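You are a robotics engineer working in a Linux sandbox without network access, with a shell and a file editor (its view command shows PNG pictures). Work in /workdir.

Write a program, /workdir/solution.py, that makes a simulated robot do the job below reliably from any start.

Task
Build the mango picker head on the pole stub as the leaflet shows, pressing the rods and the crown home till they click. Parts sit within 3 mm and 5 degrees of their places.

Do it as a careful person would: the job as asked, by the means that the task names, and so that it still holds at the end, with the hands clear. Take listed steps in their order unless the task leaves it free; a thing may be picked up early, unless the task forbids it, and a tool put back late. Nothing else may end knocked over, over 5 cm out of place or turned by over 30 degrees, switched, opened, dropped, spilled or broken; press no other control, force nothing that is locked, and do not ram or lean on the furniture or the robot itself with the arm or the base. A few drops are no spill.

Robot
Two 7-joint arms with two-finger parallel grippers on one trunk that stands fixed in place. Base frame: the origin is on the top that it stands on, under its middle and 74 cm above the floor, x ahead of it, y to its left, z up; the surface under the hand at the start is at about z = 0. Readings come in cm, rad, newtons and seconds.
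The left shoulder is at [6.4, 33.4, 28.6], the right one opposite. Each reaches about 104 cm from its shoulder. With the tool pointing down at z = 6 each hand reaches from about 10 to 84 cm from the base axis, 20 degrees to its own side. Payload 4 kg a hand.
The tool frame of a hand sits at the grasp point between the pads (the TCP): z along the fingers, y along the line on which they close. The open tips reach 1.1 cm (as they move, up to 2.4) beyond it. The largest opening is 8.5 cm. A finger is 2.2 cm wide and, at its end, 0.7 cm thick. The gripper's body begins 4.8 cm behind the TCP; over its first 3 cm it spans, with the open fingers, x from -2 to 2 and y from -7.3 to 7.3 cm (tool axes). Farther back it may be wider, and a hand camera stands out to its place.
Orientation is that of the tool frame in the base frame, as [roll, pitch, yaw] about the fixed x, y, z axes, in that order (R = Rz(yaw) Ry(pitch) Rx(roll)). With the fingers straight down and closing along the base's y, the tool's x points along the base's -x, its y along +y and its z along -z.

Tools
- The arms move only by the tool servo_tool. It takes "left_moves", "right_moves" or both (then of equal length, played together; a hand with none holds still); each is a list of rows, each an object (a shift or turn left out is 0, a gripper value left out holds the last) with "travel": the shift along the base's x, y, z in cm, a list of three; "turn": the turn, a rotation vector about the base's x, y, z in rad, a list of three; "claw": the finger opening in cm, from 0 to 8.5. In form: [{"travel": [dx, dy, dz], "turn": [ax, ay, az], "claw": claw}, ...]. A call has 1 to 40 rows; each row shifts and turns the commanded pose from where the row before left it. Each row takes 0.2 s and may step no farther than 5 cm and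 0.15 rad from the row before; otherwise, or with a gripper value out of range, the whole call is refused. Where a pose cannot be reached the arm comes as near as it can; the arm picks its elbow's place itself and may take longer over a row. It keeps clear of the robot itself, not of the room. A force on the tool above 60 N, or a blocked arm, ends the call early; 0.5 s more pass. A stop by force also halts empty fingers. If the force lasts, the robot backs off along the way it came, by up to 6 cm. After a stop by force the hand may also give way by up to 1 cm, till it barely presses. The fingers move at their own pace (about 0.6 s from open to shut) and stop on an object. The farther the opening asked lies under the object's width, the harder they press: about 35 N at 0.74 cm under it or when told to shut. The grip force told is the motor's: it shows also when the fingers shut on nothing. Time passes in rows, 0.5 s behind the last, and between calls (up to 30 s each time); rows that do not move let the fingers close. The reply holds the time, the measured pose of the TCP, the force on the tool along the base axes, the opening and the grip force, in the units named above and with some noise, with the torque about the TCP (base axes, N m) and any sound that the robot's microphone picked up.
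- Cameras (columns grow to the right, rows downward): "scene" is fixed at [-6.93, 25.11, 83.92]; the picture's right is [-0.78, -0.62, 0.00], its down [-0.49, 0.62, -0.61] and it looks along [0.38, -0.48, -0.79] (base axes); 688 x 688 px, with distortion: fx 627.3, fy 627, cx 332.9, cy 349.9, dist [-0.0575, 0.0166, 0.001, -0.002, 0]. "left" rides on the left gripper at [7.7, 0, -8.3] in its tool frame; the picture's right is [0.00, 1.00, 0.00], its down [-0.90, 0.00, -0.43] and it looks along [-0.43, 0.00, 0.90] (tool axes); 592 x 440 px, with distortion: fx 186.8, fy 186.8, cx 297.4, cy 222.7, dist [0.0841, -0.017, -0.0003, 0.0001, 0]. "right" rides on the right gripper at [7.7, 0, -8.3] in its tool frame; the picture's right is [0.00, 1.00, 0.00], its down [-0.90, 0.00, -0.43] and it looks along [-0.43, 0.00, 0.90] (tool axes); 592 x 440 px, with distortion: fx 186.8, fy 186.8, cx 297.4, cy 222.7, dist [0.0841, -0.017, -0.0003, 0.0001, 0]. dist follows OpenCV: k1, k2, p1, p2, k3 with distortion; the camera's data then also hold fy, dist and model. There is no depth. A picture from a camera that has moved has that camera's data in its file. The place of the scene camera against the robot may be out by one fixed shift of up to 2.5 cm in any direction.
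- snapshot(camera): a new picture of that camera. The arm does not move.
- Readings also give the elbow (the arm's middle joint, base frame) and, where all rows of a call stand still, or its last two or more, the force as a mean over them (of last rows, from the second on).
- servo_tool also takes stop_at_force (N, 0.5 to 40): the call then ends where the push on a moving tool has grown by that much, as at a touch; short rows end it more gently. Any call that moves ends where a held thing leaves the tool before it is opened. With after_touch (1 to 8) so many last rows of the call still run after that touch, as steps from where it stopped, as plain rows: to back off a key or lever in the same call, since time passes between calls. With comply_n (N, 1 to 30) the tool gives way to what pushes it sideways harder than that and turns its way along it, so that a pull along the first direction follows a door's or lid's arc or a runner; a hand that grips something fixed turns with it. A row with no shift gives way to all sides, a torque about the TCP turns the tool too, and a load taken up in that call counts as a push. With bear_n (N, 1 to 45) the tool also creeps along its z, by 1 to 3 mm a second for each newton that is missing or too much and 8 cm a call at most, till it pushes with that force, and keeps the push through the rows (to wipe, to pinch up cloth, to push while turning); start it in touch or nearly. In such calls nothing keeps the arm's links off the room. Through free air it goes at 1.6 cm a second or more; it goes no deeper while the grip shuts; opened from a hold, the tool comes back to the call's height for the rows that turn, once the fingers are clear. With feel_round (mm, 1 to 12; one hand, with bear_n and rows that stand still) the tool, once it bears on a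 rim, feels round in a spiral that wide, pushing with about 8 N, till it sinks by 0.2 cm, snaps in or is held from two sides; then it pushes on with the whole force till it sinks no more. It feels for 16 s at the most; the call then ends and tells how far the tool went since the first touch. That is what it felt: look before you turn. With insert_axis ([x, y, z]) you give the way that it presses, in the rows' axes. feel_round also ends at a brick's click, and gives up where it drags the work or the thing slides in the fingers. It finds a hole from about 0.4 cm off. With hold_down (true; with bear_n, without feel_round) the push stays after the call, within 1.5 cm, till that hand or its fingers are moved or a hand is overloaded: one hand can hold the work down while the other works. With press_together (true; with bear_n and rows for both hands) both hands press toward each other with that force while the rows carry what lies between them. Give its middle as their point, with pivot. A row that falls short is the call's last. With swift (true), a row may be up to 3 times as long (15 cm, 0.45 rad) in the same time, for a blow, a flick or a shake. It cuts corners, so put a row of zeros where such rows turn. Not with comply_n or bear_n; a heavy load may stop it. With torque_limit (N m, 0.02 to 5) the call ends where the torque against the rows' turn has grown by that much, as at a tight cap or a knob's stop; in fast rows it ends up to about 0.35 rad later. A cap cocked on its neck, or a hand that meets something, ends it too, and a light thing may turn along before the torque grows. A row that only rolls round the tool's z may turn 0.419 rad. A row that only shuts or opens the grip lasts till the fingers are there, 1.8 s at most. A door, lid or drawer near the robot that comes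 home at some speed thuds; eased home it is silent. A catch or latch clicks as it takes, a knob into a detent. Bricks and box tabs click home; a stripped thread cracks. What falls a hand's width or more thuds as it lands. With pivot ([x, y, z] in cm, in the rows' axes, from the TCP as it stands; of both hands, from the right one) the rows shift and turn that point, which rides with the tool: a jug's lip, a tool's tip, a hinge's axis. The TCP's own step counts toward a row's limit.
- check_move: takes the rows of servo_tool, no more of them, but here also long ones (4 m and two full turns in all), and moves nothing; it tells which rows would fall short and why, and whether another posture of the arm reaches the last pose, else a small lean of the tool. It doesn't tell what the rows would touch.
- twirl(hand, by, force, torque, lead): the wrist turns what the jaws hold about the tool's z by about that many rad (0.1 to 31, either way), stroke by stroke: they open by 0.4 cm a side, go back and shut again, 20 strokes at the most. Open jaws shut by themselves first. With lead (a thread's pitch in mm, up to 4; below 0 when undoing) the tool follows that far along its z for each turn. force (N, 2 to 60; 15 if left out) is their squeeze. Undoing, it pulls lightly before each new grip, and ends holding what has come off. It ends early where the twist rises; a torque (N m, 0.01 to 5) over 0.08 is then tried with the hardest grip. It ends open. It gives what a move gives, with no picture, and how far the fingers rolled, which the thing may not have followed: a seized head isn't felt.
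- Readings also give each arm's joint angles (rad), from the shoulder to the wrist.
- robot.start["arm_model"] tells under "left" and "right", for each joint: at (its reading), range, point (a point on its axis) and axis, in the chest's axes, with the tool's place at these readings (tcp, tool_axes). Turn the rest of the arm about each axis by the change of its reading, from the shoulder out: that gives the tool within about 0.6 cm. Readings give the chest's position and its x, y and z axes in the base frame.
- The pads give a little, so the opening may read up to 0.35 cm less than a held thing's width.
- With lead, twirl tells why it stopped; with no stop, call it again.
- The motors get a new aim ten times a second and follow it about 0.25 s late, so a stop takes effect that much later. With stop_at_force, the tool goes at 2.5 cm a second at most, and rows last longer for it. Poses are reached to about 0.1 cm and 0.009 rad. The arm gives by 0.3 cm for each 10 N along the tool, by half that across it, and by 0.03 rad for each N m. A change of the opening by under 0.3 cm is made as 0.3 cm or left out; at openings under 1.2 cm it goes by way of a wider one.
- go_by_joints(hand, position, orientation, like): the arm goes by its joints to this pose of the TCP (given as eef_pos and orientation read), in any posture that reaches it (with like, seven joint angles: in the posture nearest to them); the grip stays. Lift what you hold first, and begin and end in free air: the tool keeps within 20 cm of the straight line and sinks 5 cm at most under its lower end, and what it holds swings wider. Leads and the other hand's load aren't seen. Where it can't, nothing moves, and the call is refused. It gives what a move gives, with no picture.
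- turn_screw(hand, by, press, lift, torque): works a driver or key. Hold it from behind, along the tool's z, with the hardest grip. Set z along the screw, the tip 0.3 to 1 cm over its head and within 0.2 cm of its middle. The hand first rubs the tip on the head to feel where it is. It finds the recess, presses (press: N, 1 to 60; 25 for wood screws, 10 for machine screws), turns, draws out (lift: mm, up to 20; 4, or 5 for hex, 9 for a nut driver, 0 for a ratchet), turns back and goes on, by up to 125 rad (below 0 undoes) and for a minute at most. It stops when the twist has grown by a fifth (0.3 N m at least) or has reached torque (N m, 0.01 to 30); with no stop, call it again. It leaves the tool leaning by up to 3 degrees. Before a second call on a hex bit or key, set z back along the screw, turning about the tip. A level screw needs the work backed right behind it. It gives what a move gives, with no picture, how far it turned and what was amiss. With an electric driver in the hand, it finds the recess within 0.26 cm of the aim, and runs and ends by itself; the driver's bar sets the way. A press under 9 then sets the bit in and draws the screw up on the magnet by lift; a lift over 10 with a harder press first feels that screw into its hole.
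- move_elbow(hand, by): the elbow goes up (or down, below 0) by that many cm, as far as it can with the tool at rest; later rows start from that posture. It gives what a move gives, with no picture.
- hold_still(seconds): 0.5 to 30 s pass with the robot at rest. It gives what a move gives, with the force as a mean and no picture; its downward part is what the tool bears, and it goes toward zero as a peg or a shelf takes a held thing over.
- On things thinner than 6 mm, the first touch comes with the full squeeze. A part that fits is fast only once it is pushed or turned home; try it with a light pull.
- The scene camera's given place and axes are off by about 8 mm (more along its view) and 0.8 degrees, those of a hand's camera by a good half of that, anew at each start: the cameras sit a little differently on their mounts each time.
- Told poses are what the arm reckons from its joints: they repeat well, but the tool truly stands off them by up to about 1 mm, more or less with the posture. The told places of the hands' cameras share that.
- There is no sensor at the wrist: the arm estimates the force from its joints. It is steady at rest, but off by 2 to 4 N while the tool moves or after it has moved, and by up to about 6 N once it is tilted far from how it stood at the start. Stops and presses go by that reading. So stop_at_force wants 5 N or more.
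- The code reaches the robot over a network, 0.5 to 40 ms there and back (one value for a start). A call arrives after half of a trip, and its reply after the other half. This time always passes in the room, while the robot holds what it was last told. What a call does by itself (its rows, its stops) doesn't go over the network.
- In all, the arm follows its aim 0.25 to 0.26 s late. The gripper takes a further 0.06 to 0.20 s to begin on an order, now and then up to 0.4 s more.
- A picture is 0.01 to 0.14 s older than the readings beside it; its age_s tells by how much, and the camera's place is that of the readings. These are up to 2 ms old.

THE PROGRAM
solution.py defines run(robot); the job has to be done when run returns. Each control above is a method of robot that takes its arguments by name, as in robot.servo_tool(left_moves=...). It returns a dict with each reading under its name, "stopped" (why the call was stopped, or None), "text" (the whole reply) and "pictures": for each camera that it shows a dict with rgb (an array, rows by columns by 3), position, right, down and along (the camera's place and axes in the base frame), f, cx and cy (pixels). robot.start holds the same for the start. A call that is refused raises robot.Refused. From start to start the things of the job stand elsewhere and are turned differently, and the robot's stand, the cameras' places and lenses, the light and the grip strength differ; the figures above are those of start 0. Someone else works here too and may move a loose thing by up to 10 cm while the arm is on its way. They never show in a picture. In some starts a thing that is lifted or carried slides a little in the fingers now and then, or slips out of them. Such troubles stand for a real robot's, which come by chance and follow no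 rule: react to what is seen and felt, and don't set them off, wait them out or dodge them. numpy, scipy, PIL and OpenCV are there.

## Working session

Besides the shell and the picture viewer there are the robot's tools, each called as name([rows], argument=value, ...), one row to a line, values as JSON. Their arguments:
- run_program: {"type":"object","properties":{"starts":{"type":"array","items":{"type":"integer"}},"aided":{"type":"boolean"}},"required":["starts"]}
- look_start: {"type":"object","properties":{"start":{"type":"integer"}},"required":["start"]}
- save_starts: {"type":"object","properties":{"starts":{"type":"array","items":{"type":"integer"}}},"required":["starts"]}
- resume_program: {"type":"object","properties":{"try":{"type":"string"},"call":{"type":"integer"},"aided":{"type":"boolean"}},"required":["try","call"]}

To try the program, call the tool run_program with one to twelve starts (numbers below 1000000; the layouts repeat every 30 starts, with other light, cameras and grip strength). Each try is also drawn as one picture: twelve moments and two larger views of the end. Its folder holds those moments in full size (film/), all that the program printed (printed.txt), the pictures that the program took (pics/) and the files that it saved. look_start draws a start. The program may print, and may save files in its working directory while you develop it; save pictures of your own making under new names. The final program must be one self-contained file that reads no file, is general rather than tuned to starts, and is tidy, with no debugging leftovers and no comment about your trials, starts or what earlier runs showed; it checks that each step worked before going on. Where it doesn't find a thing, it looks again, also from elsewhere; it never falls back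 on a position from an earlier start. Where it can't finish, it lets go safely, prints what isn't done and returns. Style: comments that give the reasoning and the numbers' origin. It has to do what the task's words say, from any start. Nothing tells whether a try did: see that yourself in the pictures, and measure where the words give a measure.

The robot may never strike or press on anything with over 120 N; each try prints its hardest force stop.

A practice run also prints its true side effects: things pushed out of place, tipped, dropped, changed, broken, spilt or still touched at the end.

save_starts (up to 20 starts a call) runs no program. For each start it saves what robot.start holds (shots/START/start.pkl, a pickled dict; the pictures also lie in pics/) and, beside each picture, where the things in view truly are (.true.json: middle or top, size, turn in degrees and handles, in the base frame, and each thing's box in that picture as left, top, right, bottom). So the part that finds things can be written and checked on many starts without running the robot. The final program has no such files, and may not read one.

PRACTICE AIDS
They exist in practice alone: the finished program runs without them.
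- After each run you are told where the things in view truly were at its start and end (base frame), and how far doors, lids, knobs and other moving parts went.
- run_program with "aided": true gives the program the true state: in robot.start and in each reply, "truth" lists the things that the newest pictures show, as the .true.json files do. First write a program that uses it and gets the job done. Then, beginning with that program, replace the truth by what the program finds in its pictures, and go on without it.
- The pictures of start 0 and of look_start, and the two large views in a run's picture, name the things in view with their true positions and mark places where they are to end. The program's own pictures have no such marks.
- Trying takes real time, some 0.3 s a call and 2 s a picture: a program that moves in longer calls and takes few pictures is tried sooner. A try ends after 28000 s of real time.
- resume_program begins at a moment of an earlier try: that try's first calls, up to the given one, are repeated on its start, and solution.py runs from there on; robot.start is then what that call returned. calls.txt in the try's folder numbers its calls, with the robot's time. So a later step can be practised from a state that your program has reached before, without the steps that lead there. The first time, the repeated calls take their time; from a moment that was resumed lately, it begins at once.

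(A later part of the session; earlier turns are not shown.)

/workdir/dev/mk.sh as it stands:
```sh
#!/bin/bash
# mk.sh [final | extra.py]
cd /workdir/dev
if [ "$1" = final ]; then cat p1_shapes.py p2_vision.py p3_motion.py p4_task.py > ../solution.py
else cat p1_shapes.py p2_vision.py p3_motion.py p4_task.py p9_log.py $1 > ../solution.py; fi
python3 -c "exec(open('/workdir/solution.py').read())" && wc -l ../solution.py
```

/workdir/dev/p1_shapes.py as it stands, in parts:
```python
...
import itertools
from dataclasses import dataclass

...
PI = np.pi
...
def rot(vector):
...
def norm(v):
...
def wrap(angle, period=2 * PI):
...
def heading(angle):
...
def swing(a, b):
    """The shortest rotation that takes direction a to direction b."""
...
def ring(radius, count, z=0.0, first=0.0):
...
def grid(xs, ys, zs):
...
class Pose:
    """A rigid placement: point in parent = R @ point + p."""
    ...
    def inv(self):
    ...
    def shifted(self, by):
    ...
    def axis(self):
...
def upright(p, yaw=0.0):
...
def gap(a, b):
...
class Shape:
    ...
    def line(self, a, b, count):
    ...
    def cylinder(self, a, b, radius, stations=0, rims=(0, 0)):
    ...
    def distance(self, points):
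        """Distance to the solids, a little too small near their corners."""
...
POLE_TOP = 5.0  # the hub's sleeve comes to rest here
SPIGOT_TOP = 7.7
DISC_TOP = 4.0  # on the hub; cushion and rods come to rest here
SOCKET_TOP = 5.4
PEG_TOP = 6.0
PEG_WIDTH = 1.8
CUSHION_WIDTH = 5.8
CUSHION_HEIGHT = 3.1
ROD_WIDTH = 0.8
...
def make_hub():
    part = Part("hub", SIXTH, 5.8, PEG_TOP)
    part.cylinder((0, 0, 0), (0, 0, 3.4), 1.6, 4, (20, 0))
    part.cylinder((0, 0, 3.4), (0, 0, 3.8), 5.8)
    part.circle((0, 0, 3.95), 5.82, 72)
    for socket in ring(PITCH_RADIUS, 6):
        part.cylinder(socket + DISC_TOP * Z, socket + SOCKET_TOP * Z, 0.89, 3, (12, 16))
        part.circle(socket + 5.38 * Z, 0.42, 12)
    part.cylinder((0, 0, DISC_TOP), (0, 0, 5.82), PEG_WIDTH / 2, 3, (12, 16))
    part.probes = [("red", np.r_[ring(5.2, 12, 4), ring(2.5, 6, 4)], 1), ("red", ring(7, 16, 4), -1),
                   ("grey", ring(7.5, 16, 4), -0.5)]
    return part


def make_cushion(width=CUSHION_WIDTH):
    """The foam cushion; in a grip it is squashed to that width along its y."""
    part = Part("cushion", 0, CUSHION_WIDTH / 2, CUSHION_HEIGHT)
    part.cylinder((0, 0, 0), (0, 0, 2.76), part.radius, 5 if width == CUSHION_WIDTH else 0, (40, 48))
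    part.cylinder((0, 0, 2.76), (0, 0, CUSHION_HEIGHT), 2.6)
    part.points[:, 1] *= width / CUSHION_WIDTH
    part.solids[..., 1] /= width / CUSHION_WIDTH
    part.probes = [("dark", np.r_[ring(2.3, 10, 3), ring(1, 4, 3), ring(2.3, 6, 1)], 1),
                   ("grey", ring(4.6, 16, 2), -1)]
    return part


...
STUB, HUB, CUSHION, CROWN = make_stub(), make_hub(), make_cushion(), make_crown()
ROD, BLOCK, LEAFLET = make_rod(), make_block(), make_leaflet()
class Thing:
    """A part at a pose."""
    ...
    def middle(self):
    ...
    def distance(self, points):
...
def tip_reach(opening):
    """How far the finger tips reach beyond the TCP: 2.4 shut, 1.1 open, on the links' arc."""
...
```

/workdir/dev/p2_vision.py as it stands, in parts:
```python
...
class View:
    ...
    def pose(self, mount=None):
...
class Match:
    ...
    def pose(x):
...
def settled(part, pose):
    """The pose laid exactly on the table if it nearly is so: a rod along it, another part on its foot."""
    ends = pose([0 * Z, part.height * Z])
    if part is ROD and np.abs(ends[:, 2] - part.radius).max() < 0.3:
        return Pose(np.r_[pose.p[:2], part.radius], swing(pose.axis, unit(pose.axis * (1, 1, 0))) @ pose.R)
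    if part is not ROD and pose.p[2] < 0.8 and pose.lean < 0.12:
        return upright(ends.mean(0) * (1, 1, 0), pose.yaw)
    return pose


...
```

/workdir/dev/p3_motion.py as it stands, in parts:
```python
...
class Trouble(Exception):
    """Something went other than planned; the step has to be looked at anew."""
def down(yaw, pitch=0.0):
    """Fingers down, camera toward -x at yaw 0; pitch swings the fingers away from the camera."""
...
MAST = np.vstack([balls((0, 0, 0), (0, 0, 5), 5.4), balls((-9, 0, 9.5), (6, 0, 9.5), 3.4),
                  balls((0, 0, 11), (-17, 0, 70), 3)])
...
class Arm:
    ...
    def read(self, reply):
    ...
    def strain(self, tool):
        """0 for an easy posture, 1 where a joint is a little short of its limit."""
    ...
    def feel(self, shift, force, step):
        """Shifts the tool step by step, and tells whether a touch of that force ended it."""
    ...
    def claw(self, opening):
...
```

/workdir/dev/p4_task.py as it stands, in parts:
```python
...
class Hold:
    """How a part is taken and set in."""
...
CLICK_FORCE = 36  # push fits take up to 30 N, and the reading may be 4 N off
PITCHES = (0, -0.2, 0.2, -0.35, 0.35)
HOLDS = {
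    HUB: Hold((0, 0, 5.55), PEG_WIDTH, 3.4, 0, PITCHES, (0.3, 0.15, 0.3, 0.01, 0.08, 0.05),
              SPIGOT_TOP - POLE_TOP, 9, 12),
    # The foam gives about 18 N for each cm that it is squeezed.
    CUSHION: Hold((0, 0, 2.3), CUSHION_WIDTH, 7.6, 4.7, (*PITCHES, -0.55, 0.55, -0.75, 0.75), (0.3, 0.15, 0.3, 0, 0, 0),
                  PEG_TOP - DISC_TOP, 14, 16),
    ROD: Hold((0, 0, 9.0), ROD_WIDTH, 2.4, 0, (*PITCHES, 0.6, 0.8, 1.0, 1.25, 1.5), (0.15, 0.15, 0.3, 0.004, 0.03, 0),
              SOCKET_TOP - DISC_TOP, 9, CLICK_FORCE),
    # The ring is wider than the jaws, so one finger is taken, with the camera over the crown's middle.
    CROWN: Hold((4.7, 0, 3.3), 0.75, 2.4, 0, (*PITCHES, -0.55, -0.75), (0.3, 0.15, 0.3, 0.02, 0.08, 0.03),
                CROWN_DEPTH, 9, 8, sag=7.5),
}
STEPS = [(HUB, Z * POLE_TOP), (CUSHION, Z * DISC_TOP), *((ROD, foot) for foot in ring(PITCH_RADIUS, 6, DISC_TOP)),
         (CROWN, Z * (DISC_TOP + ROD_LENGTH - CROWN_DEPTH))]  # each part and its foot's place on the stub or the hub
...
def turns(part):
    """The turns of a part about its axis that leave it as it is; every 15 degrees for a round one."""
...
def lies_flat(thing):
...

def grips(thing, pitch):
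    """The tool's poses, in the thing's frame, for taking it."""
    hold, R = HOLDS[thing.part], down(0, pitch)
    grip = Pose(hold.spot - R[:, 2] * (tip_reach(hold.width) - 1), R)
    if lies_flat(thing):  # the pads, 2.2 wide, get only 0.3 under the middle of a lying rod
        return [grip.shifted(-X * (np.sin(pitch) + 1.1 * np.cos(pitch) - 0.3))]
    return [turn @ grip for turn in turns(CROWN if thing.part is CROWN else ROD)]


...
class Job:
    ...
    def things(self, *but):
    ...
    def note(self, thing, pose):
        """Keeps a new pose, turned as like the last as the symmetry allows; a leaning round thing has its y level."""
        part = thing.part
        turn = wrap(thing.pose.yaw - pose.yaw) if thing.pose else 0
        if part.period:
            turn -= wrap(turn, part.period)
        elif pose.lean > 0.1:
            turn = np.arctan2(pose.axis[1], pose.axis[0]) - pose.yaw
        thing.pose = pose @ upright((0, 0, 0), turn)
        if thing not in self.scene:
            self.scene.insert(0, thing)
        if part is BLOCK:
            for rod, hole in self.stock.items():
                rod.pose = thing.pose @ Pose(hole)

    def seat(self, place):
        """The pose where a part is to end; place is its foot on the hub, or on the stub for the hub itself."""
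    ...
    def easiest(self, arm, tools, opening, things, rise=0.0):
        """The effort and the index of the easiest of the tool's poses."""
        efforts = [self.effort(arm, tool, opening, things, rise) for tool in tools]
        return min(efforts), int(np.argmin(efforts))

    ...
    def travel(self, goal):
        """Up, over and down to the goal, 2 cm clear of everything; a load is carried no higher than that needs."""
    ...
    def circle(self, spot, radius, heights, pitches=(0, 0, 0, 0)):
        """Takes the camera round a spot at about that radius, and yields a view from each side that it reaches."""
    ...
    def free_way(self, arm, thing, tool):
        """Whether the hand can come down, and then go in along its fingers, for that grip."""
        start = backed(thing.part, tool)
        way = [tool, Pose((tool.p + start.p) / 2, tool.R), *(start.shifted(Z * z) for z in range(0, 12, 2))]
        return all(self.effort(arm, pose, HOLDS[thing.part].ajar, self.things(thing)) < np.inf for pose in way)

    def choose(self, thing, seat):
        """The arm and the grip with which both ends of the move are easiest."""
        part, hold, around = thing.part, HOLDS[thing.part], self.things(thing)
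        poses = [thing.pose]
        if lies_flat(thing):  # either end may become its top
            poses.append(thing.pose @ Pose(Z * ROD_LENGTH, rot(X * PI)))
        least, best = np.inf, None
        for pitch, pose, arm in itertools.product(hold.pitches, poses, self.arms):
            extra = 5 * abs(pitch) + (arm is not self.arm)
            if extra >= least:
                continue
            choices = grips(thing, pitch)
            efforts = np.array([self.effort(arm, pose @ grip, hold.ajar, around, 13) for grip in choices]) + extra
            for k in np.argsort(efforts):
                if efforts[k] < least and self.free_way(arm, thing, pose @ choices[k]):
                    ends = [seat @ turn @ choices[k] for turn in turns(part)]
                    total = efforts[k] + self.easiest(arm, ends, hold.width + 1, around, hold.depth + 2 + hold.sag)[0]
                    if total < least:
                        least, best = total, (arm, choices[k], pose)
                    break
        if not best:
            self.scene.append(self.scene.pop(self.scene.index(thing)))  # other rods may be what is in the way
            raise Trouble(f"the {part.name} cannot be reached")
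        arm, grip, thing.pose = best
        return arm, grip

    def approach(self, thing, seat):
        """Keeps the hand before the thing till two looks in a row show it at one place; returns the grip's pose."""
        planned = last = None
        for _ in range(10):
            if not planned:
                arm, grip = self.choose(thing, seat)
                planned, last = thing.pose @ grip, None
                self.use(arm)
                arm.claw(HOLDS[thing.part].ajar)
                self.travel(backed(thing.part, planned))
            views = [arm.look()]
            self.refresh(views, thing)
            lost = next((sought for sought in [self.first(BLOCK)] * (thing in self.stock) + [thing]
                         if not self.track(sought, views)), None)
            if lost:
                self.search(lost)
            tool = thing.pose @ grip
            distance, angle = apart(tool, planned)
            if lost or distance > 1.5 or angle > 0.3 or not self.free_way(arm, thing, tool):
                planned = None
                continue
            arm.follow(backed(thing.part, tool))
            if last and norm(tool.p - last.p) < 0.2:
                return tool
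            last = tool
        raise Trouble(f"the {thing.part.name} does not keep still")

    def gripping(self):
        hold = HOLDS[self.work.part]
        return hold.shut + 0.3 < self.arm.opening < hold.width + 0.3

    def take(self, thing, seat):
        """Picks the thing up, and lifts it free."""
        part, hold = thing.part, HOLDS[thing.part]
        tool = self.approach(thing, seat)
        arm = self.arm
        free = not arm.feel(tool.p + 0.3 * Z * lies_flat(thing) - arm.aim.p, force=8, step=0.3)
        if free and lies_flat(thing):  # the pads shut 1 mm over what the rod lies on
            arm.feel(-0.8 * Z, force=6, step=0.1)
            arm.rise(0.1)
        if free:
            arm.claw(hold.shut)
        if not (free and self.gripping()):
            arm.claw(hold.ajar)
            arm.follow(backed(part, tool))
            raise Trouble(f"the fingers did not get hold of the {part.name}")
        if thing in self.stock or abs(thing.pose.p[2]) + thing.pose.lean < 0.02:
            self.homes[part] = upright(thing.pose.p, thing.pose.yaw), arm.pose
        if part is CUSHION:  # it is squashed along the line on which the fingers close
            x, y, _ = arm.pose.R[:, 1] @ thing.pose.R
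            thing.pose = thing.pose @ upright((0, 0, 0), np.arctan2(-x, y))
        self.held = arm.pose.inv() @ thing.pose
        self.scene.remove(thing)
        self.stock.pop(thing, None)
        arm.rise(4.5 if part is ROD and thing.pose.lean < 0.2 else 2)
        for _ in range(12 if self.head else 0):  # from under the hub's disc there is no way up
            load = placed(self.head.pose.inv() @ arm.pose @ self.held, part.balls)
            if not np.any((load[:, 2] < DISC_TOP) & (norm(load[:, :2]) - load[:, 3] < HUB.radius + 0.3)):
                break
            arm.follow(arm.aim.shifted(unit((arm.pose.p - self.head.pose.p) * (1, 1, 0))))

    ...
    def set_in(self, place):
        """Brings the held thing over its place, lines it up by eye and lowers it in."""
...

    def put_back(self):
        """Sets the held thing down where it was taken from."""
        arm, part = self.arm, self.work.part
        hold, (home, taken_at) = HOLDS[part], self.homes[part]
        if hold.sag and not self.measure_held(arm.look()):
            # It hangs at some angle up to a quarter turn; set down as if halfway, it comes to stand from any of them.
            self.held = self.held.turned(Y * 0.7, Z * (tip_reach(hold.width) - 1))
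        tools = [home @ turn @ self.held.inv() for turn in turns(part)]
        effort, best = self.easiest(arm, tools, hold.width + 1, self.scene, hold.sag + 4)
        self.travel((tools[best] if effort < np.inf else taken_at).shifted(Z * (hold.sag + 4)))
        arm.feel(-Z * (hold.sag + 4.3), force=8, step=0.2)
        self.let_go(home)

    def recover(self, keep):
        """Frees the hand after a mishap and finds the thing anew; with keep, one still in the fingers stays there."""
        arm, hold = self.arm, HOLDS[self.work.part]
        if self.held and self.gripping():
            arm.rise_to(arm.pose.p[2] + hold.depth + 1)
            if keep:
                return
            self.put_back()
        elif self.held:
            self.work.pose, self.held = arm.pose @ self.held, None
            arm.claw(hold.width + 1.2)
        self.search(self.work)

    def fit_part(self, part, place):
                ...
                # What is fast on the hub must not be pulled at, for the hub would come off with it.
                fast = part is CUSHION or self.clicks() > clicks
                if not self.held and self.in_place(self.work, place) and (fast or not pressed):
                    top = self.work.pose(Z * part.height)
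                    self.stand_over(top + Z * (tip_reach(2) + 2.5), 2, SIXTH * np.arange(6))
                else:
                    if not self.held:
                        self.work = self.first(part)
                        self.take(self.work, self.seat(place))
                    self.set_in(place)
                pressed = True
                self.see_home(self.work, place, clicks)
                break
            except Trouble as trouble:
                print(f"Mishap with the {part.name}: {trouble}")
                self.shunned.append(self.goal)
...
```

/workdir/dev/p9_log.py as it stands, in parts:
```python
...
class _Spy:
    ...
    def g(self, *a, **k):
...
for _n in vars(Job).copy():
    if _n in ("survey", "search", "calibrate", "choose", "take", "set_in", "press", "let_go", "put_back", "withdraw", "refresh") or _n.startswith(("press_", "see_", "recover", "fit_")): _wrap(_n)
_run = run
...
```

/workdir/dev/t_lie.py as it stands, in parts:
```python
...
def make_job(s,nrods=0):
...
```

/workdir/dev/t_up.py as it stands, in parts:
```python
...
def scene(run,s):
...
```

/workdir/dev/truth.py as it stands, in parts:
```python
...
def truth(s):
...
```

```bash
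cd /workdir/dev; python3 - <<'E'
def sub(f,pairs):
    s=open(f).read()
    for a,b in pairs:
        assert s.count(a)==1,(f,s.count(a),a)
        s=s.replace(a,b)
    open(f,'w').write(s)
sub('p1_shapes.py',[
('from dataclasses import dataclass','from dataclasses import dataclass, replace'),
('''    part.cylinder((0, 0, 3.4), (0, 0, 3.8), 5.8)
''','''    part.cylinder((0, 0, 3.4), (0, 0, 3.8), 5.8)
    for a, b in zip(ring(1, 6, first=PI / 6), ring(1, 6, first=PI / 2)):  # the hex hole in the sleeve
        part.line(a, b, 4)
'''),
('''    part.cylinder((0, 0, 2.76), (0, 0, CUSHION_HEIGHT), 2.6)
''','''    part.cylinder((0, 0, 2.76), (0, 0, CUSHION_HEIGHT), 2.6)
    part.circle((0, 0, 0), PEG_WIDTH / 2, 24)  # the blind hole, which tells its underside
'''),
])
sub('p2_vision.py',[
('''    """The pose laid exactly on the table if it nearly is so: a rod along it, another part on its foot."""''',
 '''    """The pose laid exactly on the table if it nearly is so: a rod along it, another part on its foot or its top."""'''),
('''    if part is not ROD and pose.p[2] < 0.8 and pose.lean < 0.12:
        return upright(ends.mean(0) * (1, 1, 0), pose.yaw)
''','''    if part is not ROD and ends[:, 2].min() < 0.8 and norm(pose.axis[:2]) < 0.12:
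        foot = np.r_[ends.mean(0)[:2], part.height * (pose.axis[2] < 0)]
        return Pose(foot, swing(pose.axis, Z * np.sign(pose.axis[2])) @ pose.R)
'''),
])
sub('p4_task.py',[
('''PITCHES = (0, -0.2, 0.2, -0.35, 0.35)
HOLDS = {
    HUB: Hold((0, 0, 5.55), PEG_WIDTH, 3.4, 0, PITCHES, (0.3, 0.15, 0.3, 0.01, 0.08, 0.05),
              SPIGOT_TOP - POLE_TOP, 9, 12),
    # The foam gives about 18 N for each cm that it is squeezed.
    CUSHION: Hold((0, 0, 2.3), CUSHION_WIDTH, 7.6, 4.7, (*PITCHES, -0.55, 0.55, -0.75, 0.75), (0.3, 0.15, 0.3, 0, 0, 0),
                  PEG_TOP - DISC_TOP, 14, 16),
    ROD: Hold((0, 0, 9.0), ROD_WIDTH, 2.4, 0, (*PITCHES, 0.6, 0.8, 1.0, 1.25, 1.5), (0.15, 0.15, 0.3, 0.004, 0.03, 0),
              SOCKET_TOP - DISC_TOP, 9, CLICK_FORCE),
    # The ring is wider than the jaws, so one finger is taken, with the camera over the crown's middle.
    CROWN: Hold((4.7, 0, 3.3), 0.75, 2.4, 0, (*PITCHES, -0.55, -0.75), (0.3, 0.15, 0.3, 0.02, 0.08, 0.03),
                CROWN_DEPTH, 9, 8, sag=7.5),
}
''','''PITCHES = (0, -0.2, 0.2, -0.35, 0.35, -0.55, 0.55, -0.75, 0.75)
HOLDS = {
    HUB: Hold((0, 0, 5.55), PEG_WIDTH, 3.4, 0, PITCHES, (0.3, 0.15, 0.3, 0.01, 0.08, 0.05),
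              SPIGOT_TOP - POLE_TOP, 9, 12),
    # The foam gives about 18 N for each cm that it is squeezed.
    CUSHION: Hold((0, 0, 2.3), CUSHION_WIDTH, 7.6, 4.7, PITCHES, (0.3, 0.15, 0.3, 0, 0, 0), PEG_TOP - DISC_TOP, 14, 16),
    ROD: Hold((0, 0, 9.0), ROD_WIDTH, 2.4, 0, (*PITCHES, 1.0, 1.25, 1.5, -1.0, -1.25, -1.5),
              (0.15, 0.15, 0.3, 0.004, 0.03, 0), SOCKET_TOP - DISC_TOP, 9, CLICK_FORCE),
    # The ring is wider than the jaws, so one finger is taken, with the camera over the crown's middle.
    CROWN: Hold((4.7, 0, 3.3), 0.75, 2.4, 0, (*PITCHES[:6], -0.75), (0.3, 0.15, 0.3, 0.02, 0.08, 0.03),
                CROWN_DEPTH, 9, 8, sag=7.5),
}
# A part that has fallen upside down is taken with the hand leaning as far as the table lets it.
UNDERSIDES = {HUB: replace(HOLDS[HUB], spot=(0, 0, 1), width=3.2, ajar=5, pitches=(0.9, -1.1)),
              CUSHION: replace(HOLDS[CUSHION], spot=(0, 0, 0.8), pitches=(0.85, -1.05))}
'''),
('''def grips(thing, pitch):
    """The tool's poses, in the thing's frame, for taking it."""
    hold, R = HOLDS[thing.part], down(0, pitch)
    grip = Pose(hold.spot - R[:, 2] * (tip_reach(hold.width) - 1), R)
    if lies_flat(thing):  # the pads, 2.2 wide, get only 0.3 under the middle of a lying rod
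        return [grip.shifted(-X * (np.sin(pitch) + 1.1 * np.cos(pitch) - 0.3))]
''','''def upset(thing):
    return thing.part in UNDERSIDES and thing.pose.lean > 1.8


def hold_of(thing):
    return (UNDERSIDES if upset(thing) else HOLDS)[thing.part]


def grips(thing, pitch):
    """The tool's poses, in the thing's frame, for taking it."""
    hold, R = hold_of(thing), rot(X * PI * upset(thing)) @ down(0, pitch)
    grip = Pose(hold.spot - R[:, 2] * (tip_reach(hold.width) - 1), R)
    if lies_flat(thing):  # its x points down; the pads, 2.2 wide, get only 0.3 under its middle
        grip = upright(-X * (abs(np.sin(pitch)) + 1.1 * np.cos(pitch) - 0.3), PI * (pitch < 0)) @ grip
        return [grip, grip.shifted(-2 * Z)]
'''),
('''        turn = wrap(thing.pose.yaw - pose.yaw) if thing.pose else 0
        if part.period:
            turn -= wrap(turn, part.period)
        elif pose.lean > 0.1:
            turn = np.arctan2(pose.axis[1], pose.axis[0]) - pose.yaw
''','''        turn = (pose.inv() @ thing.pose).yaw if thing.pose else 0
        if part.period:
            turn -= wrap(turn, part.period)
        elif norm(pose.axis[:2]) > 0.1:
            turn = np.arctan2(-pose.R[2, 1], -pose.R[2, 0])
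'''),
('''a leaning round thing has its y level."""''','''a leaning round thing has its x downhill."""'''),
('''HOLDS[thing.part].ajar, self.things(thing)) < np.inf''','''hold_of(thing).ajar, self.things(thing)) < np.inf'''),
('''        part, hold, around = thing.part, HOLDS[thing.part], self.things(thing)''','''        part, hold, around = thing.part, hold_of(thing), self.things(thing)'''),
('''                    ends = [seat @ turn @ choices[k] for turn in turns(part)]
                    total = efforts[k] + self.easiest(arm, ends, hold.width + 1, around, hold.depth + 2 + hold.sag)[0]
''','''                    total = efforts[k]
                    if not upset(thing):
                        ends = [seat @ turn @ choices[k] for turn in turns(part)]
                        total += self.easiest(arm, ends, hold.width + 1, around, hold.depth + 2 + hold.sag)[0]
'''),
('''                arm.claw(HOLDS[thing.part].ajar)''','''                arm.claw(hold_of(thing).ajar)'''),
('''        hold = HOLDS[self.work.part]
        return hold.shut + 0.3 <''','''        hold = hold_of(self.work)
        return hold.shut + 0.2 <'''),
('''        part, hold = thing.part, HOLDS[thing.part]
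        tool = self.approach(thing, seat)
        arm = self.arm
''','''        tool = self.approach(thing, seat)
        arm, part, hold = self.arm, thing.part, hold_of(thing)
'''),
('''    def put_back(self):
        """Sets the held thing down where it was taken from."""
        arm, part = self.arm, self.work.part
''','''    def lay_over(self):
        """Lays a thing that was taken upside down on its rim, on a free spot, so that it drops the right way up.

        Leaning the hand as far the other way turns it by 2 rad, which is 0.4 past the dead point.
        """
        arm, part, hold, grip = self.arm, self.work.part, hold_of(self.work), self.held.inv()
        R = min((rot(side * (PI - 2) * grip.R[:, 1]) for side in (1, -1)), key=lambda R: R[2] @ grip.axis)
        spots = [spot for spot in grid(range(25, 56, 6), range(-24, 25, 6), (0,))
                 if all(thing.distance(spot[None] + Z)[0] > part.radius + 4 for thing in self.scene)]
        poses = [upright(spot - Z * (part.points @ R[2]).min(), yaw) @ Pose(R=R)
                 for spot in (self.homes[part][0].p, *spots) for yaw in np.arange(12) * PI / 6]
        effort, best = self.easiest(arm, [pose @ grip for pose in poses], hold.ajar, self.scene, 8)
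        if effort == np.inf:
            raise Trouble(f"there is no room to turn the {part.name} over")
        self.travel((poses[best] @ grip).shifted(3 * Z))
        arm.feel(-3.1 * Z, force=8, step=0.2)
        self.held = None
        self.note(self.work, poses[best])
        arm.claw(hold.ajar)
        arm.follow(arm.aim.shifted(-9 * arm.aim.axis), step=0.5)  # slowly, for its rim rides on the fingers

    def put_back(self):
        """Sets the held thing down where it was taken from."""
        if upset(self.work):
            return self.lay_over()
        arm, part = self.arm, self.work.part
'''),
('''        arm, hold = self.arm, HOLDS[self.work.part]
        if self.held and self.gripping():''','''        arm, hold = self.arm, hold_of(self.work)
        if self.held and self.gripping():'''),
('''                        self.take(self.work, self.seat(place))
                    self.set_in(place)
''','''                        self.take(self.work, self.seat(place))
                    if upset(self.work):
                        self.recover(keep=False)
                        self.take(self.work, self.seat(place))
                    self.set_in(place)
'''),
])
E
cat > t_up2.py <<'E'
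exec(open('/workdir/dev/t_lie.py').read())
rng=np.random.default_rng(0); n=0; okt=0; okl=0
class Done(Exception): pass
for s in range(30):
  out=[]
  for part,key in ((HUB,'hub'),(CUSHION,'cushion')):
    for rep in range(3):
        job=make_job(s,0); T=truth(s)
        if job is None or key not in T: break
        h=job.head.pose.p*(1,1,0)
        if part is HUB:
            job.scene.remove(job.head); job.head=None
            if 'cushion' in T: job.note(Thing(CUSHION,None),upright(T['cushion'][0][0]*(1,1,0)))
        home=upright(T[key][0][0]*(1,1,0)); job.homes[part]=home,None
        for _ in range(200):
            c=h+heading(rng.uniform(0,7))*rng.uniform(8,20)
            if min(t.distance(c[None]+2*Z).min() for t in job.scene)>part.radius and gap(np.r_[c+2*Z,part.radius][None],MAST)>0: break
        th=Thing(part,None); job.note(th,Pose(c+Z*part.height,rot(X*PI))); job.work=th; n+=1
        try: arm,g=job.choose(th,None)
        except Trouble: out.append(f'{key[0]}X{np.round(c[:2])}'); continue
        okt+=1; job.arm=arm; job.held=g.inv(); job.scene.remove(th); arm.pose=th.pose@g; arm.opening=hold_of(th).width
        def follow(*path,**k): raise Done(max(arm.strain(p) for p in path),max(p.p[2] for p in path),path[-1])
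        arm.follow=follow
        try: job.lay_over()
        except Done as d: okl+=1; out.append(f'{key[0]}{arm.side[0]}{np.arcsin(g.R[2,0]):.1f}/{d.args[0]:.1f}/{d.args[1]:.0f}')
        except Trouble as e: out.append(f'{key[0]}L:{str(e)[9:20]}')
  print(s,*out)
print(n,okt,okl)
E
time python3 t_up2.py
```

```text
0 hl0.9/0.7/12 hl0.9/0.7/12 hl0.9/0.7/12 cL:no room to  cL:no room to  cL:no room to 
1 hr0.9/0.7/16 hl-1.1/0.9/24 hl0.9/0.2/22 cL:no room to  cX[37. -8.] cL:no room to 
2 hl0.9/0.9/18 hX[14. -7.] hl0.9/0.9/12 cL:no room to  cL:no room to  cL:no room to 
3 hL:no room to  hl0.9/0.8/12 hL:no room to  cL:no room to  cL:no room to  cL:no room to 
4 hl0.9/0.5/18 hl0.9/0.5/22 hr0.9/0.5/13 cL:no room to  cL:no room to  cL:no room to 
5 hl0.9/0.8/12 hl0.9/0.8/19 hl0.9/0.8/12 cL:no room to  cL:no room to  cL:no room to 
6 hl0.9/0.6/15 hL:no room to  hl0.9/0.7/22 cL:no room to  cL:no room to  cL:no room to 
7 hl0.9/0.9/15 hl0.9/0.9/12 hl0.9/0.9/10 cL:no room to  cL:no room to  cL:no room to 
8 hL:no room to  hL:no room to  hL:no room to  cL:no room to  cL:no room to  cL:no room to 
9 hl0.9/0.9/18 hr0.9/0.5/15 hl0.9/0.9/12 cL:no room to  cL:no room to  cL:no room to 
10 hL:no room to  hL:no room to  hr0.9/0.8/12 cX[ 41. -10.] cL:no room to  cL:no room to 
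11 hl0.9/0.7/18 hl0.9/0.7/16 hl0.9/0.7/15 cL:no room to  cL:no room to  cL:no room to 
12 hL:no free way hL:no room to  hL:no room to  cL:no room to  cL:no room to  cL:no room to 
13 hl0.9/0.7/22 hl0.9/0.7/27 hl0.9/0.7/19 cL:no room to  cL:no room to  cL:no room to 
14 hl0.9/0.7/18 hl0.9/0.7/18 hl0.9/0.7/12 cL:no room to  cL:no room to  cL:no room to 
15 hl0.9/0.9/13 hl0.9/0.8/12 hl0.9/0.9/15 cL:no room to  cL:no room to  cL:no room to 
16 hl0.9/0.9/12 hl0.9/0.9/12 hl0.9/0.9/12 cL:no room to  cL:no room to  cL:no room to 
17 hl0.9/0.3/19 hl0.9/0.3/22 hr0.9/0.6/19 cL:no room to  cL:no room to  cL:no room to 
18 hr0.9/0.6/18 hr0.9/0.6/12 hl0.9/1.0/13 cL:no room to  cL:no room to  cL:no room to 
19 hl0.9/0.8/15 hl0.9/0.8/15 hr0.9/0.6/15 cL:no room to  cL:no room to  cL:no room to 
20 hl0.9/0.8/22 hr0.9/0.9/10 hr0.9/0.9/15 cL:no room to  cL:no room to  cL:no room to 
21 hl0.9/0.9/12 hl0.9/0.9/19 hl0.9/0.9/12 cL:no room to  cL:no room to  cL:no room to 
22 hl0.9/0.7/12 hl0.9/0.7/19 hl0.9/0.8/12 cL:no room to  cL:no room to  cL:no room to 
23
24 hl0.9/0.7/12 hr0.9/0.8/13 hl0.9/0.7/12 cL:no room to  cL:no room to  cL:no room to 
25 hl0.9/0.7/15 hl0.9/0.7/16 hl0.9/0.7/19 cL:no room to  cL:no room to  cL:no room to 
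26 hl0.9/0.9/10 hr0.9/0.7/13 hl0.9/0.9/16 cL:no room to  cL:no room to  cL:no room to 
27 hl0.9/0.7/12 hl0.9/0.7/12 hl0.9/0.7/13 cL:no room to  cL:no room to  cL:no room to 
28 hl0.9/0.7/24 hl0.9/0.7/21 hl0.9/0.7/16 cX[ 32. -26.] cL:no room to  cL:no room to 
29 hl0.9/0.7/12 hl0.9/0.7/12 hl0.9/0.7/12 cL:no room to  cL:no room to  cL:no room to 
174 170 75
real	1m53.977s
user	3m3.093s
sys	0m5.634s
```

```bash
cd /workdir/dev; cat > sub.py <<'E'
def sub(f,pairs):
    s=open(f).read()
    for a,b in pairs:
        assert s.count(a)==1,(f,s.count(a),a)
        s=s.replace(a,b)
    open(f,'w').write(s)
E
python3 - <<'E'
from sub import sub
sub('p4_task.py',[
('''        spots = [spot for spot in grid(range(25, 56, 6), range(-24, 25, 6), (0,))
                 if all(thing.distance(spot[None] + Z)[0] > part.radius + 4 for thing in self.scene)]
        poses = [upright(spot - Z * (part.points @ R[2]).min(), yaw) @ Pose(R=R)
                 for spot in (self.homes[part][0].p, *spots) for yaw in np.arange(12) * PI / 6]
        effort, best = self.easiest(arm, [pose @ grip for pose in poses], hold.ajar, self.scene, 8)
        if effort == np.inf:
            raise Trouble(f"there is no room to turn the {part.name} over")
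        self.travel((poses[best] @ grip).shifted(3 * Z))
''','''        tipped = Pose(-np.r_[R[:2, 2] * part.height / 2, (part.points @ R[2]).min()], R)
        poses = [upright(spot, yaw) @ tipped for spot in grid(range(21, 56, 4), range(-28, 29, 4), (0,))
                 if all(thing.distance(spot[None] + Z / 2)[0] > part.radius + 2 for thing in self.scene)
                 for yaw in np.arange(12) * PI / 6]
        effort, best = self.easiest(arm, [(pose @ grip).shifted(0.5 * Z) for pose in poses], hold.ajar, self.scene, 8)
        if effort == np.inf:
            raise Trouble(f"there is no room to turn the {part.name} over")
        self.travel((poses[best] @ grip).shifted(3 * Z))
'''),
('''        efforts = [self.effort(arm, tool, opening, things, rise) for tool in tools]
''','''        efforts = [self.effort(arm, tool, opening, things, rise) for tool in tools] or [np.inf]
'''),
])
E
export OMP_NUM_THREADS=1; time python3 t_up2.py | grep -a "L:\|X\|^17[0-9] "
```

```text
1 hr0.9/0.7/16 hl-1.1/0.9/24 hl0.9/0.3/22 cl0.8/0.6/16 cX[37. -8.] cl0.8/0.6/18
2 hl0.9/1.1/22 hX[14. -7.] hl0.9/1.2/27 cl0.8/0.7/19 cl0.8/0.7/19 cr0.8/0.8/19
5 hl0.9/0.6/21 hL:no free way hl0.9/0.6/22 cr0.8/0.4/12 cl0.8/0.5/19 cl0.8/0.6/7
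6 hl0.9/0.4/15 hl0.9/0.6/18 hl0.9/0.4/22 cL:no free way cr0.8/0.6/19 cl0.9/0.5/19
10 hl0.9/0.7/24 hl0.9/0.7/28 hr0.9/0.8/13 cX[ 41. -10.] cl0.8/0.9/31 cr0.8/0.7/18
14 hl0.9/0.7/18 hl0.9/0.7/19 hl0.9/0.7/12 cl0.8/0.5/13 cL:no free way cl0.8/0.5/18
28 hl0.9/0.7/24 hl0.9/0.7/18 hl0.9/0.7/16 cX[ 32. -26.] cr0.8/0.8/13 cl0.8/0.6/13
174 170 167
real	3m38.421s
user	3m32.095s
sys	0m6.132s
```

```bash
cd /workdir/dev; cat > x_flip.py <<'E'

_FL = {HUB: HOLDS[HUB], CUSHION: HOLDS[CUSHION]}
for _p in _FL: HOLDS[_p] = replace(HOLDS[_p], pitches=(0.75,))
_set_in = Job.set_in
def _flip_set_in(self, place):
    part = self.work.part
    if part not in _FL: return _set_in(self, place)
    HOLDS[part] = _FL.pop(part)
    arm, hold, grip = self.arm, HOLDS[part], self.held.inv()
    R = min((rot(side * 2.25 * grip.R[:, 1]) for side in (1, -1)), key=lambda R: R[2] @ grip.axis)
    tipped = Pose(-np.r_[R[:2, 2] * part.height / 2, (part.points @ R[2]).min()], R)
    for up in (1, 2, 3, 4, 5, 6, 7):
        poses = [upright(spot + up * Z, yaw) @ tipped for spot in grid(range(21, 56, 4), range(-28, 29, 4), (0,))
                 if all(thing.distance(spot[None] + Z / 2)[0] > part.radius + 2 for thing in self.scene) for yaw in np.arange(8) * PI / 4]
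        effort, best = self.easiest(arm, [pose @ grip for pose in poses], hold.ajar, self.scene, 8)
        if effort < 6: break
    self.travel(poses[best] @ grip)
    arm.claw(8.5); arm.follow(arm.aim.shifted(-9 * arm.aim.axis), step=0.5); arm.claw(hold.shut)
    print("!! INJECT flip", part.name, up)
    raise Trouble("INJECTED flip")
Job.set_in = _flip_set_in
STEPS[2:] = []
E
sed -i 's/"let_go", "put_back",/"let_go", "put_back", "lay_over",/' p9_log.py; ./mk.sh x_flip.py
```

```text
1715 ../solution.py
```

run_program(starts=[0,5,8,29], aided=true)

```text
start 0: the program ran to its end; ended at 350 s after 147 calls; force stops 0; side effects: none; picture: runs/019_start0/film.png
truly, at the start (base frame, cm): picker hub middle [48.5, -9.4, 3.0], turned 73.0 degrees; fruit cushion middle [15.4, 9.8, 1.6], turned 128.0 degrees; basket rod middle [22.0, -22.6, 6.3], turned -76.0 degrees; basket rod middle [23.3, -27.4, 6.3], turned -76.0 degrees; basket rod middle [24.5, -32.3, 6.3], turned -76.0 degrees; basket rod middle [27.4, -21.2, 6.3], turned -76.0 degrees; basket rod middle [28.6, -26.0, 6.3], turned -76.0 degrees; basket rod middle [29.9, -30.9, 6.3], turned -76.0 degrees; finger crown middle [20.3, -3.8, 3.5], turned 27.0 degrees; leaflet middle [68.0, -7.1, 13.3], turned -90.0 degrees; rod block middle [26.0, -26.7, 1.7], turned -76.0 degrees
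truly, at the end (base frame, cm): picker hub middle [34.0, -5.0, 8.0], turned 89.0 degrees; fruit cushion middle [34.0, -5.1, 10.6], turned 153.0 degrees; basket rod middle [22.0, -22.6, 6.3], turned -76.0 degrees; basket rod middle [23.3, -27.4, 6.3], turned -76.0 degrees; basket rod middle [24.5, -32.3, 6.3], turned -76.0 degrees; basket rod middle [27.4, -21.2, 6.3], turned -76.0 degrees; basket rod middle [28.6, -26.0, 6.3], turned -76.0 degrees; basket rod middle [29.9, -30.9, 6.3], turned -76.0 degrees; finger crown middle [20.3, -3.8, 3.5], turned 27.0 degrees; rod block middle [26.0, -26.7, 1.7], turned -76.0 degrees
!! INJECT flip hub 4
Mishap with the hub: INJECTED flip
found hub: ([54.1, 23.9, 3.2], 38)  | err [0.09, -0.23, -0.12] dyaw -5.0 tilt 40 z [-4.1, 10.6]
!! INJECT flip cushion 5
Mishap with the cushion: INJECTED flip
found cushion: ([51.4, 23.5, 1.5], 180)  | err [0.03, -0.18, -0.05] dyaw -0.0 tilt 180 z [0.0, 3.1]
found cushion: ([44.0, -28.9, 2.8], 90)  | err [0.03, -0.02, 0.02] dyaw -0.0 tilt 90 z [-0.6, 6.3]
The picker head is built; the six rods and the crown clicked.
calls 147 pics 38 cpu 50

start 5: the program ran to its end; ended at 128 s after 54 calls; force stops 0; side effects: none; picture: runs/019_start5/film.png
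truly, at the start (base frame, cm): picker hub middle [29.6, 5.4, 3.0], turned 175.0 degrees; fruit cushion middle [44.6, 1.7, 1.6], turned 139.0 degrees; basket rod middle [33.6, -17.6, 6.3], turned -96.0 degrees; basket rod middle [33.0, -22.5, 6.3], turned -96.0 degrees; basket rod middle [32.4, -27.5, 6.3], turned -96.0 degrees; basket rod middle [39.0, -18.2, 6.3], turned -96.0 degrees; basket rod middle [38.5, -23.2, 6.3], turned -96.0 degrees; basket rod middle [37.9, -28.1, 6.3], turned -96.0 degrees; finger crown middle [22.0, 24.3, 3.5], turned 40.0 degrees; rod block middle [35.7, -22.8, 1.7], turned -96.0 degrees; leaflet middle [67.9, -4.1, 13.3], turned -79.0 degrees
truly, at the end (base frame, cm): picker hub middle [51.8, 20.7, 3.0], turned -102.0 degrees; fruit cushion middle [44.6, 1.7, 1.6], turned 139.0 degrees; basket rod middle [33.6, -17.6, 6.3], turned -96.0 degrees; basket rod middle [33.0, -22.5, 6.3], turned -96.0 degrees; basket rod middle [32.4, -27.5, 6.3], turned -96.0 degrees; basket rod middle [39.0, -18.2, 6.3], turned -96.0 degrees; basket rod middle [38.5, -23.2, 6.3], turned -96.0 degrees; basket rod middle [37.9, -28.1, 6.3], turned -96.0 degrees; finger crown middle [22.0, 24.3, 3.5], turned 40.0 degrees
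!! INJECT flip hub 3
Mishap with the hub: INJECTED flip
Mishap with the hub: the left arm fell short of its goal
Mishap with the hub: the left arm fell short of its goal
Mishap with the hub: the left arm fell short of its goal
Mishap with the hub: the left arm fell short of its goal
Mishap with the hub: the left arm fell short of its goal
Stopped: the hub could not be fitted in 6 tries. Not fitted: hub, cushion
The hand could not be taken away: the left arm fell short of its goal
calls 54 pics 13 cpu 8

start 8: the program ran to its end; ended at 228 s after 96 calls; force stops 0; side effects: none; picture: runs/019_start8/film.png
truly, at the start (base frame, cm): picker hub middle [5.0, 15.2, 3.0], turned -158.0 degrees; fruit cushion middle [17.1, 0.0, 1.6], turned 110.0 degrees; basket rod middle [30.7, -9.5, 6.3], turned -90.0 degrees; basket rod middle [30.7, -14.5, 6.3], turned -90.0 degrees; basket rod middle [30.7, -19.5, 6.3], turned -90.0 degrees; basket rod middle [36.2, -9.5, 6.3], turned -90.0 degrees; basket rod middle [36.2, -14.5, 6.3], turned -90.0 degrees; basket rod middle [36.2, -19.5, 6.3], turned -90.0 degrees; finger crown middle [29.9, 29.4, 3.5], turned 85.0 degrees; rod block middle [33.5, -14.5, 1.7], turned -90.0 degrees; leaflet middle [62.7, -1.1, 13.3], turned -81.0 degrees
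truly, at the end (base frame, cm): picker hub middle [29.0, 5.0, 8.0], turned 90.0 degrees; fruit cushion middle [29.1, 4.8, 11.5], turned 169.0 degrees; basket rod middle [30.7, -9.5, 6.3], turned -90.0 degrees; basket rod middle [30.7, -14.5, 6.3], turned -90.0 degrees; basket rod middle [30.7, -19.5, 6.3], turned -90.0 degrees; basket rod middle [36.2, -9.5, 6.3], turned -90.0 degrees; basket rod middle [36.2, -14.5, 6.3], turned -90.0 degrees; basket rod middle [36.2, -19.5, 6.3], turned -90.0 degrees; finger crown middle [29.9, 29.4, 3.5], turned 85.0 degrees; leaflet middle [62.7, -1.1, 13.3], turned -81.0 degrees
!! INJECT flip hub 4
Mishap with the hub: INJECTED flip
found hub: ([42.5, 16.6, 3.0], 0)  | err [0.08, 0.05, 0.0] dyaw -0.0 tilt 0 z [0.0, 6.0]
Mishap with the cushion: the left arm fell short of its goal
The picker head is built; the six rods and the crown clicked.
calls 96 pics 26 cpu 30

start 29: the program ran to its end; ended at 260 s after 115 calls; force stops 0; side effects: picker cushion is still touched; picture: runs/019_start29/film.png
truly, at the start (base frame, cm): picker hub middle [18.1, 18.1, 3.0], turned 169.0 degrees; fruit cushion middle [43.1, -12.9, 1.6], turned 135.0 degrees; basket rod middle [21.6, -22.4, 6.3], turned -103.0 degrees; basket rod middle [20.5, -27.3, 6.3], turned -103.0 degrees; basket rod middle [19.3, -32.2, 6.3], turned -103.0 degrees; basket rod middle [26.9, -23.6, 6.3], turned -103.0 degrees; basket rod middle [25.8, -28.5, 6.3], turned -103.0 degrees; basket rod middle [24.7, -33.4, 6.3], turned -103.0 degrees; finger crown middle [35.7, 28.1, 3.5], turned 165.0 degrees; leaflet middle [64.0, -16.1, 13.3], turned -95.0 degrees; rod block middle [23.1, -27.9, 1.7], turned -103.0 degrees
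truly, at the end (base frame, cm): picker hub middle [29.0, -5.0, 8.0], turned 149.0 degrees; fruit cushion middle [44.6, -14.4, 24.3], turned 139.0 degrees; basket rod middle [21.6, -22.4, 6.3], turned -103.0 degrees; basket rod middle [20.5, -27.3, 6.3], turned -103.0 degrees; basket rod middle [19.3, -32.2, 6.3], turned -103.0 degrees; basket rod middle [26.9, -23.6, 6.3], turned -103.0 degrees; basket rod middle [25.8, -28.5, 6.3], turned -103.0 degrees; basket rod middle [24.7, -33.4, 6.3], turned -103.0 degrees; finger crown middle [35.7, 28.1, 3.5], turned 165.0 degrees; leaflet middle [64.0, -16.1, 13.3], turned -95.0 degrees; rod block middle [23.1, -27.9, 1.7], turned -103.0 degrees
!! INJECT flip hub 3
Mishap with the hub: INJECTED flip
found hub: ([34.7, -9.4, 3.2], 38)  | err [-0.14, 0.07, -0.11] dyaw -0.3 tilt 39 z [-2.7, 9.3]
Mishap with the cushion: stopped in row 7 (right hand): the held thing left the tool; the commanded pose is now the measured one
found cushion: ([44.5, -14.3, 1.6], 180)  | err [0.1, 0.02, -0.05] dyaw -0.0 tilt 0 z [0.0, 3.1]
Mishap with the cushion: there is no room to turn the cushion over
Mishap with the cushion: there is no room to turn the cushion over
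Mishap with the cushion: there is no room to turn the cushion over
Mishap with the cushion: there is no room to turn the cushion over
Mishap with the cushion: there is no room to turn the cushion over
Stopped: the cushion could not be fitted in 6 tries. Not fitted: cushion
The hand could not be taken away: there is no room to turn the cushion over
calls 115 pics 30 cpu 40
```

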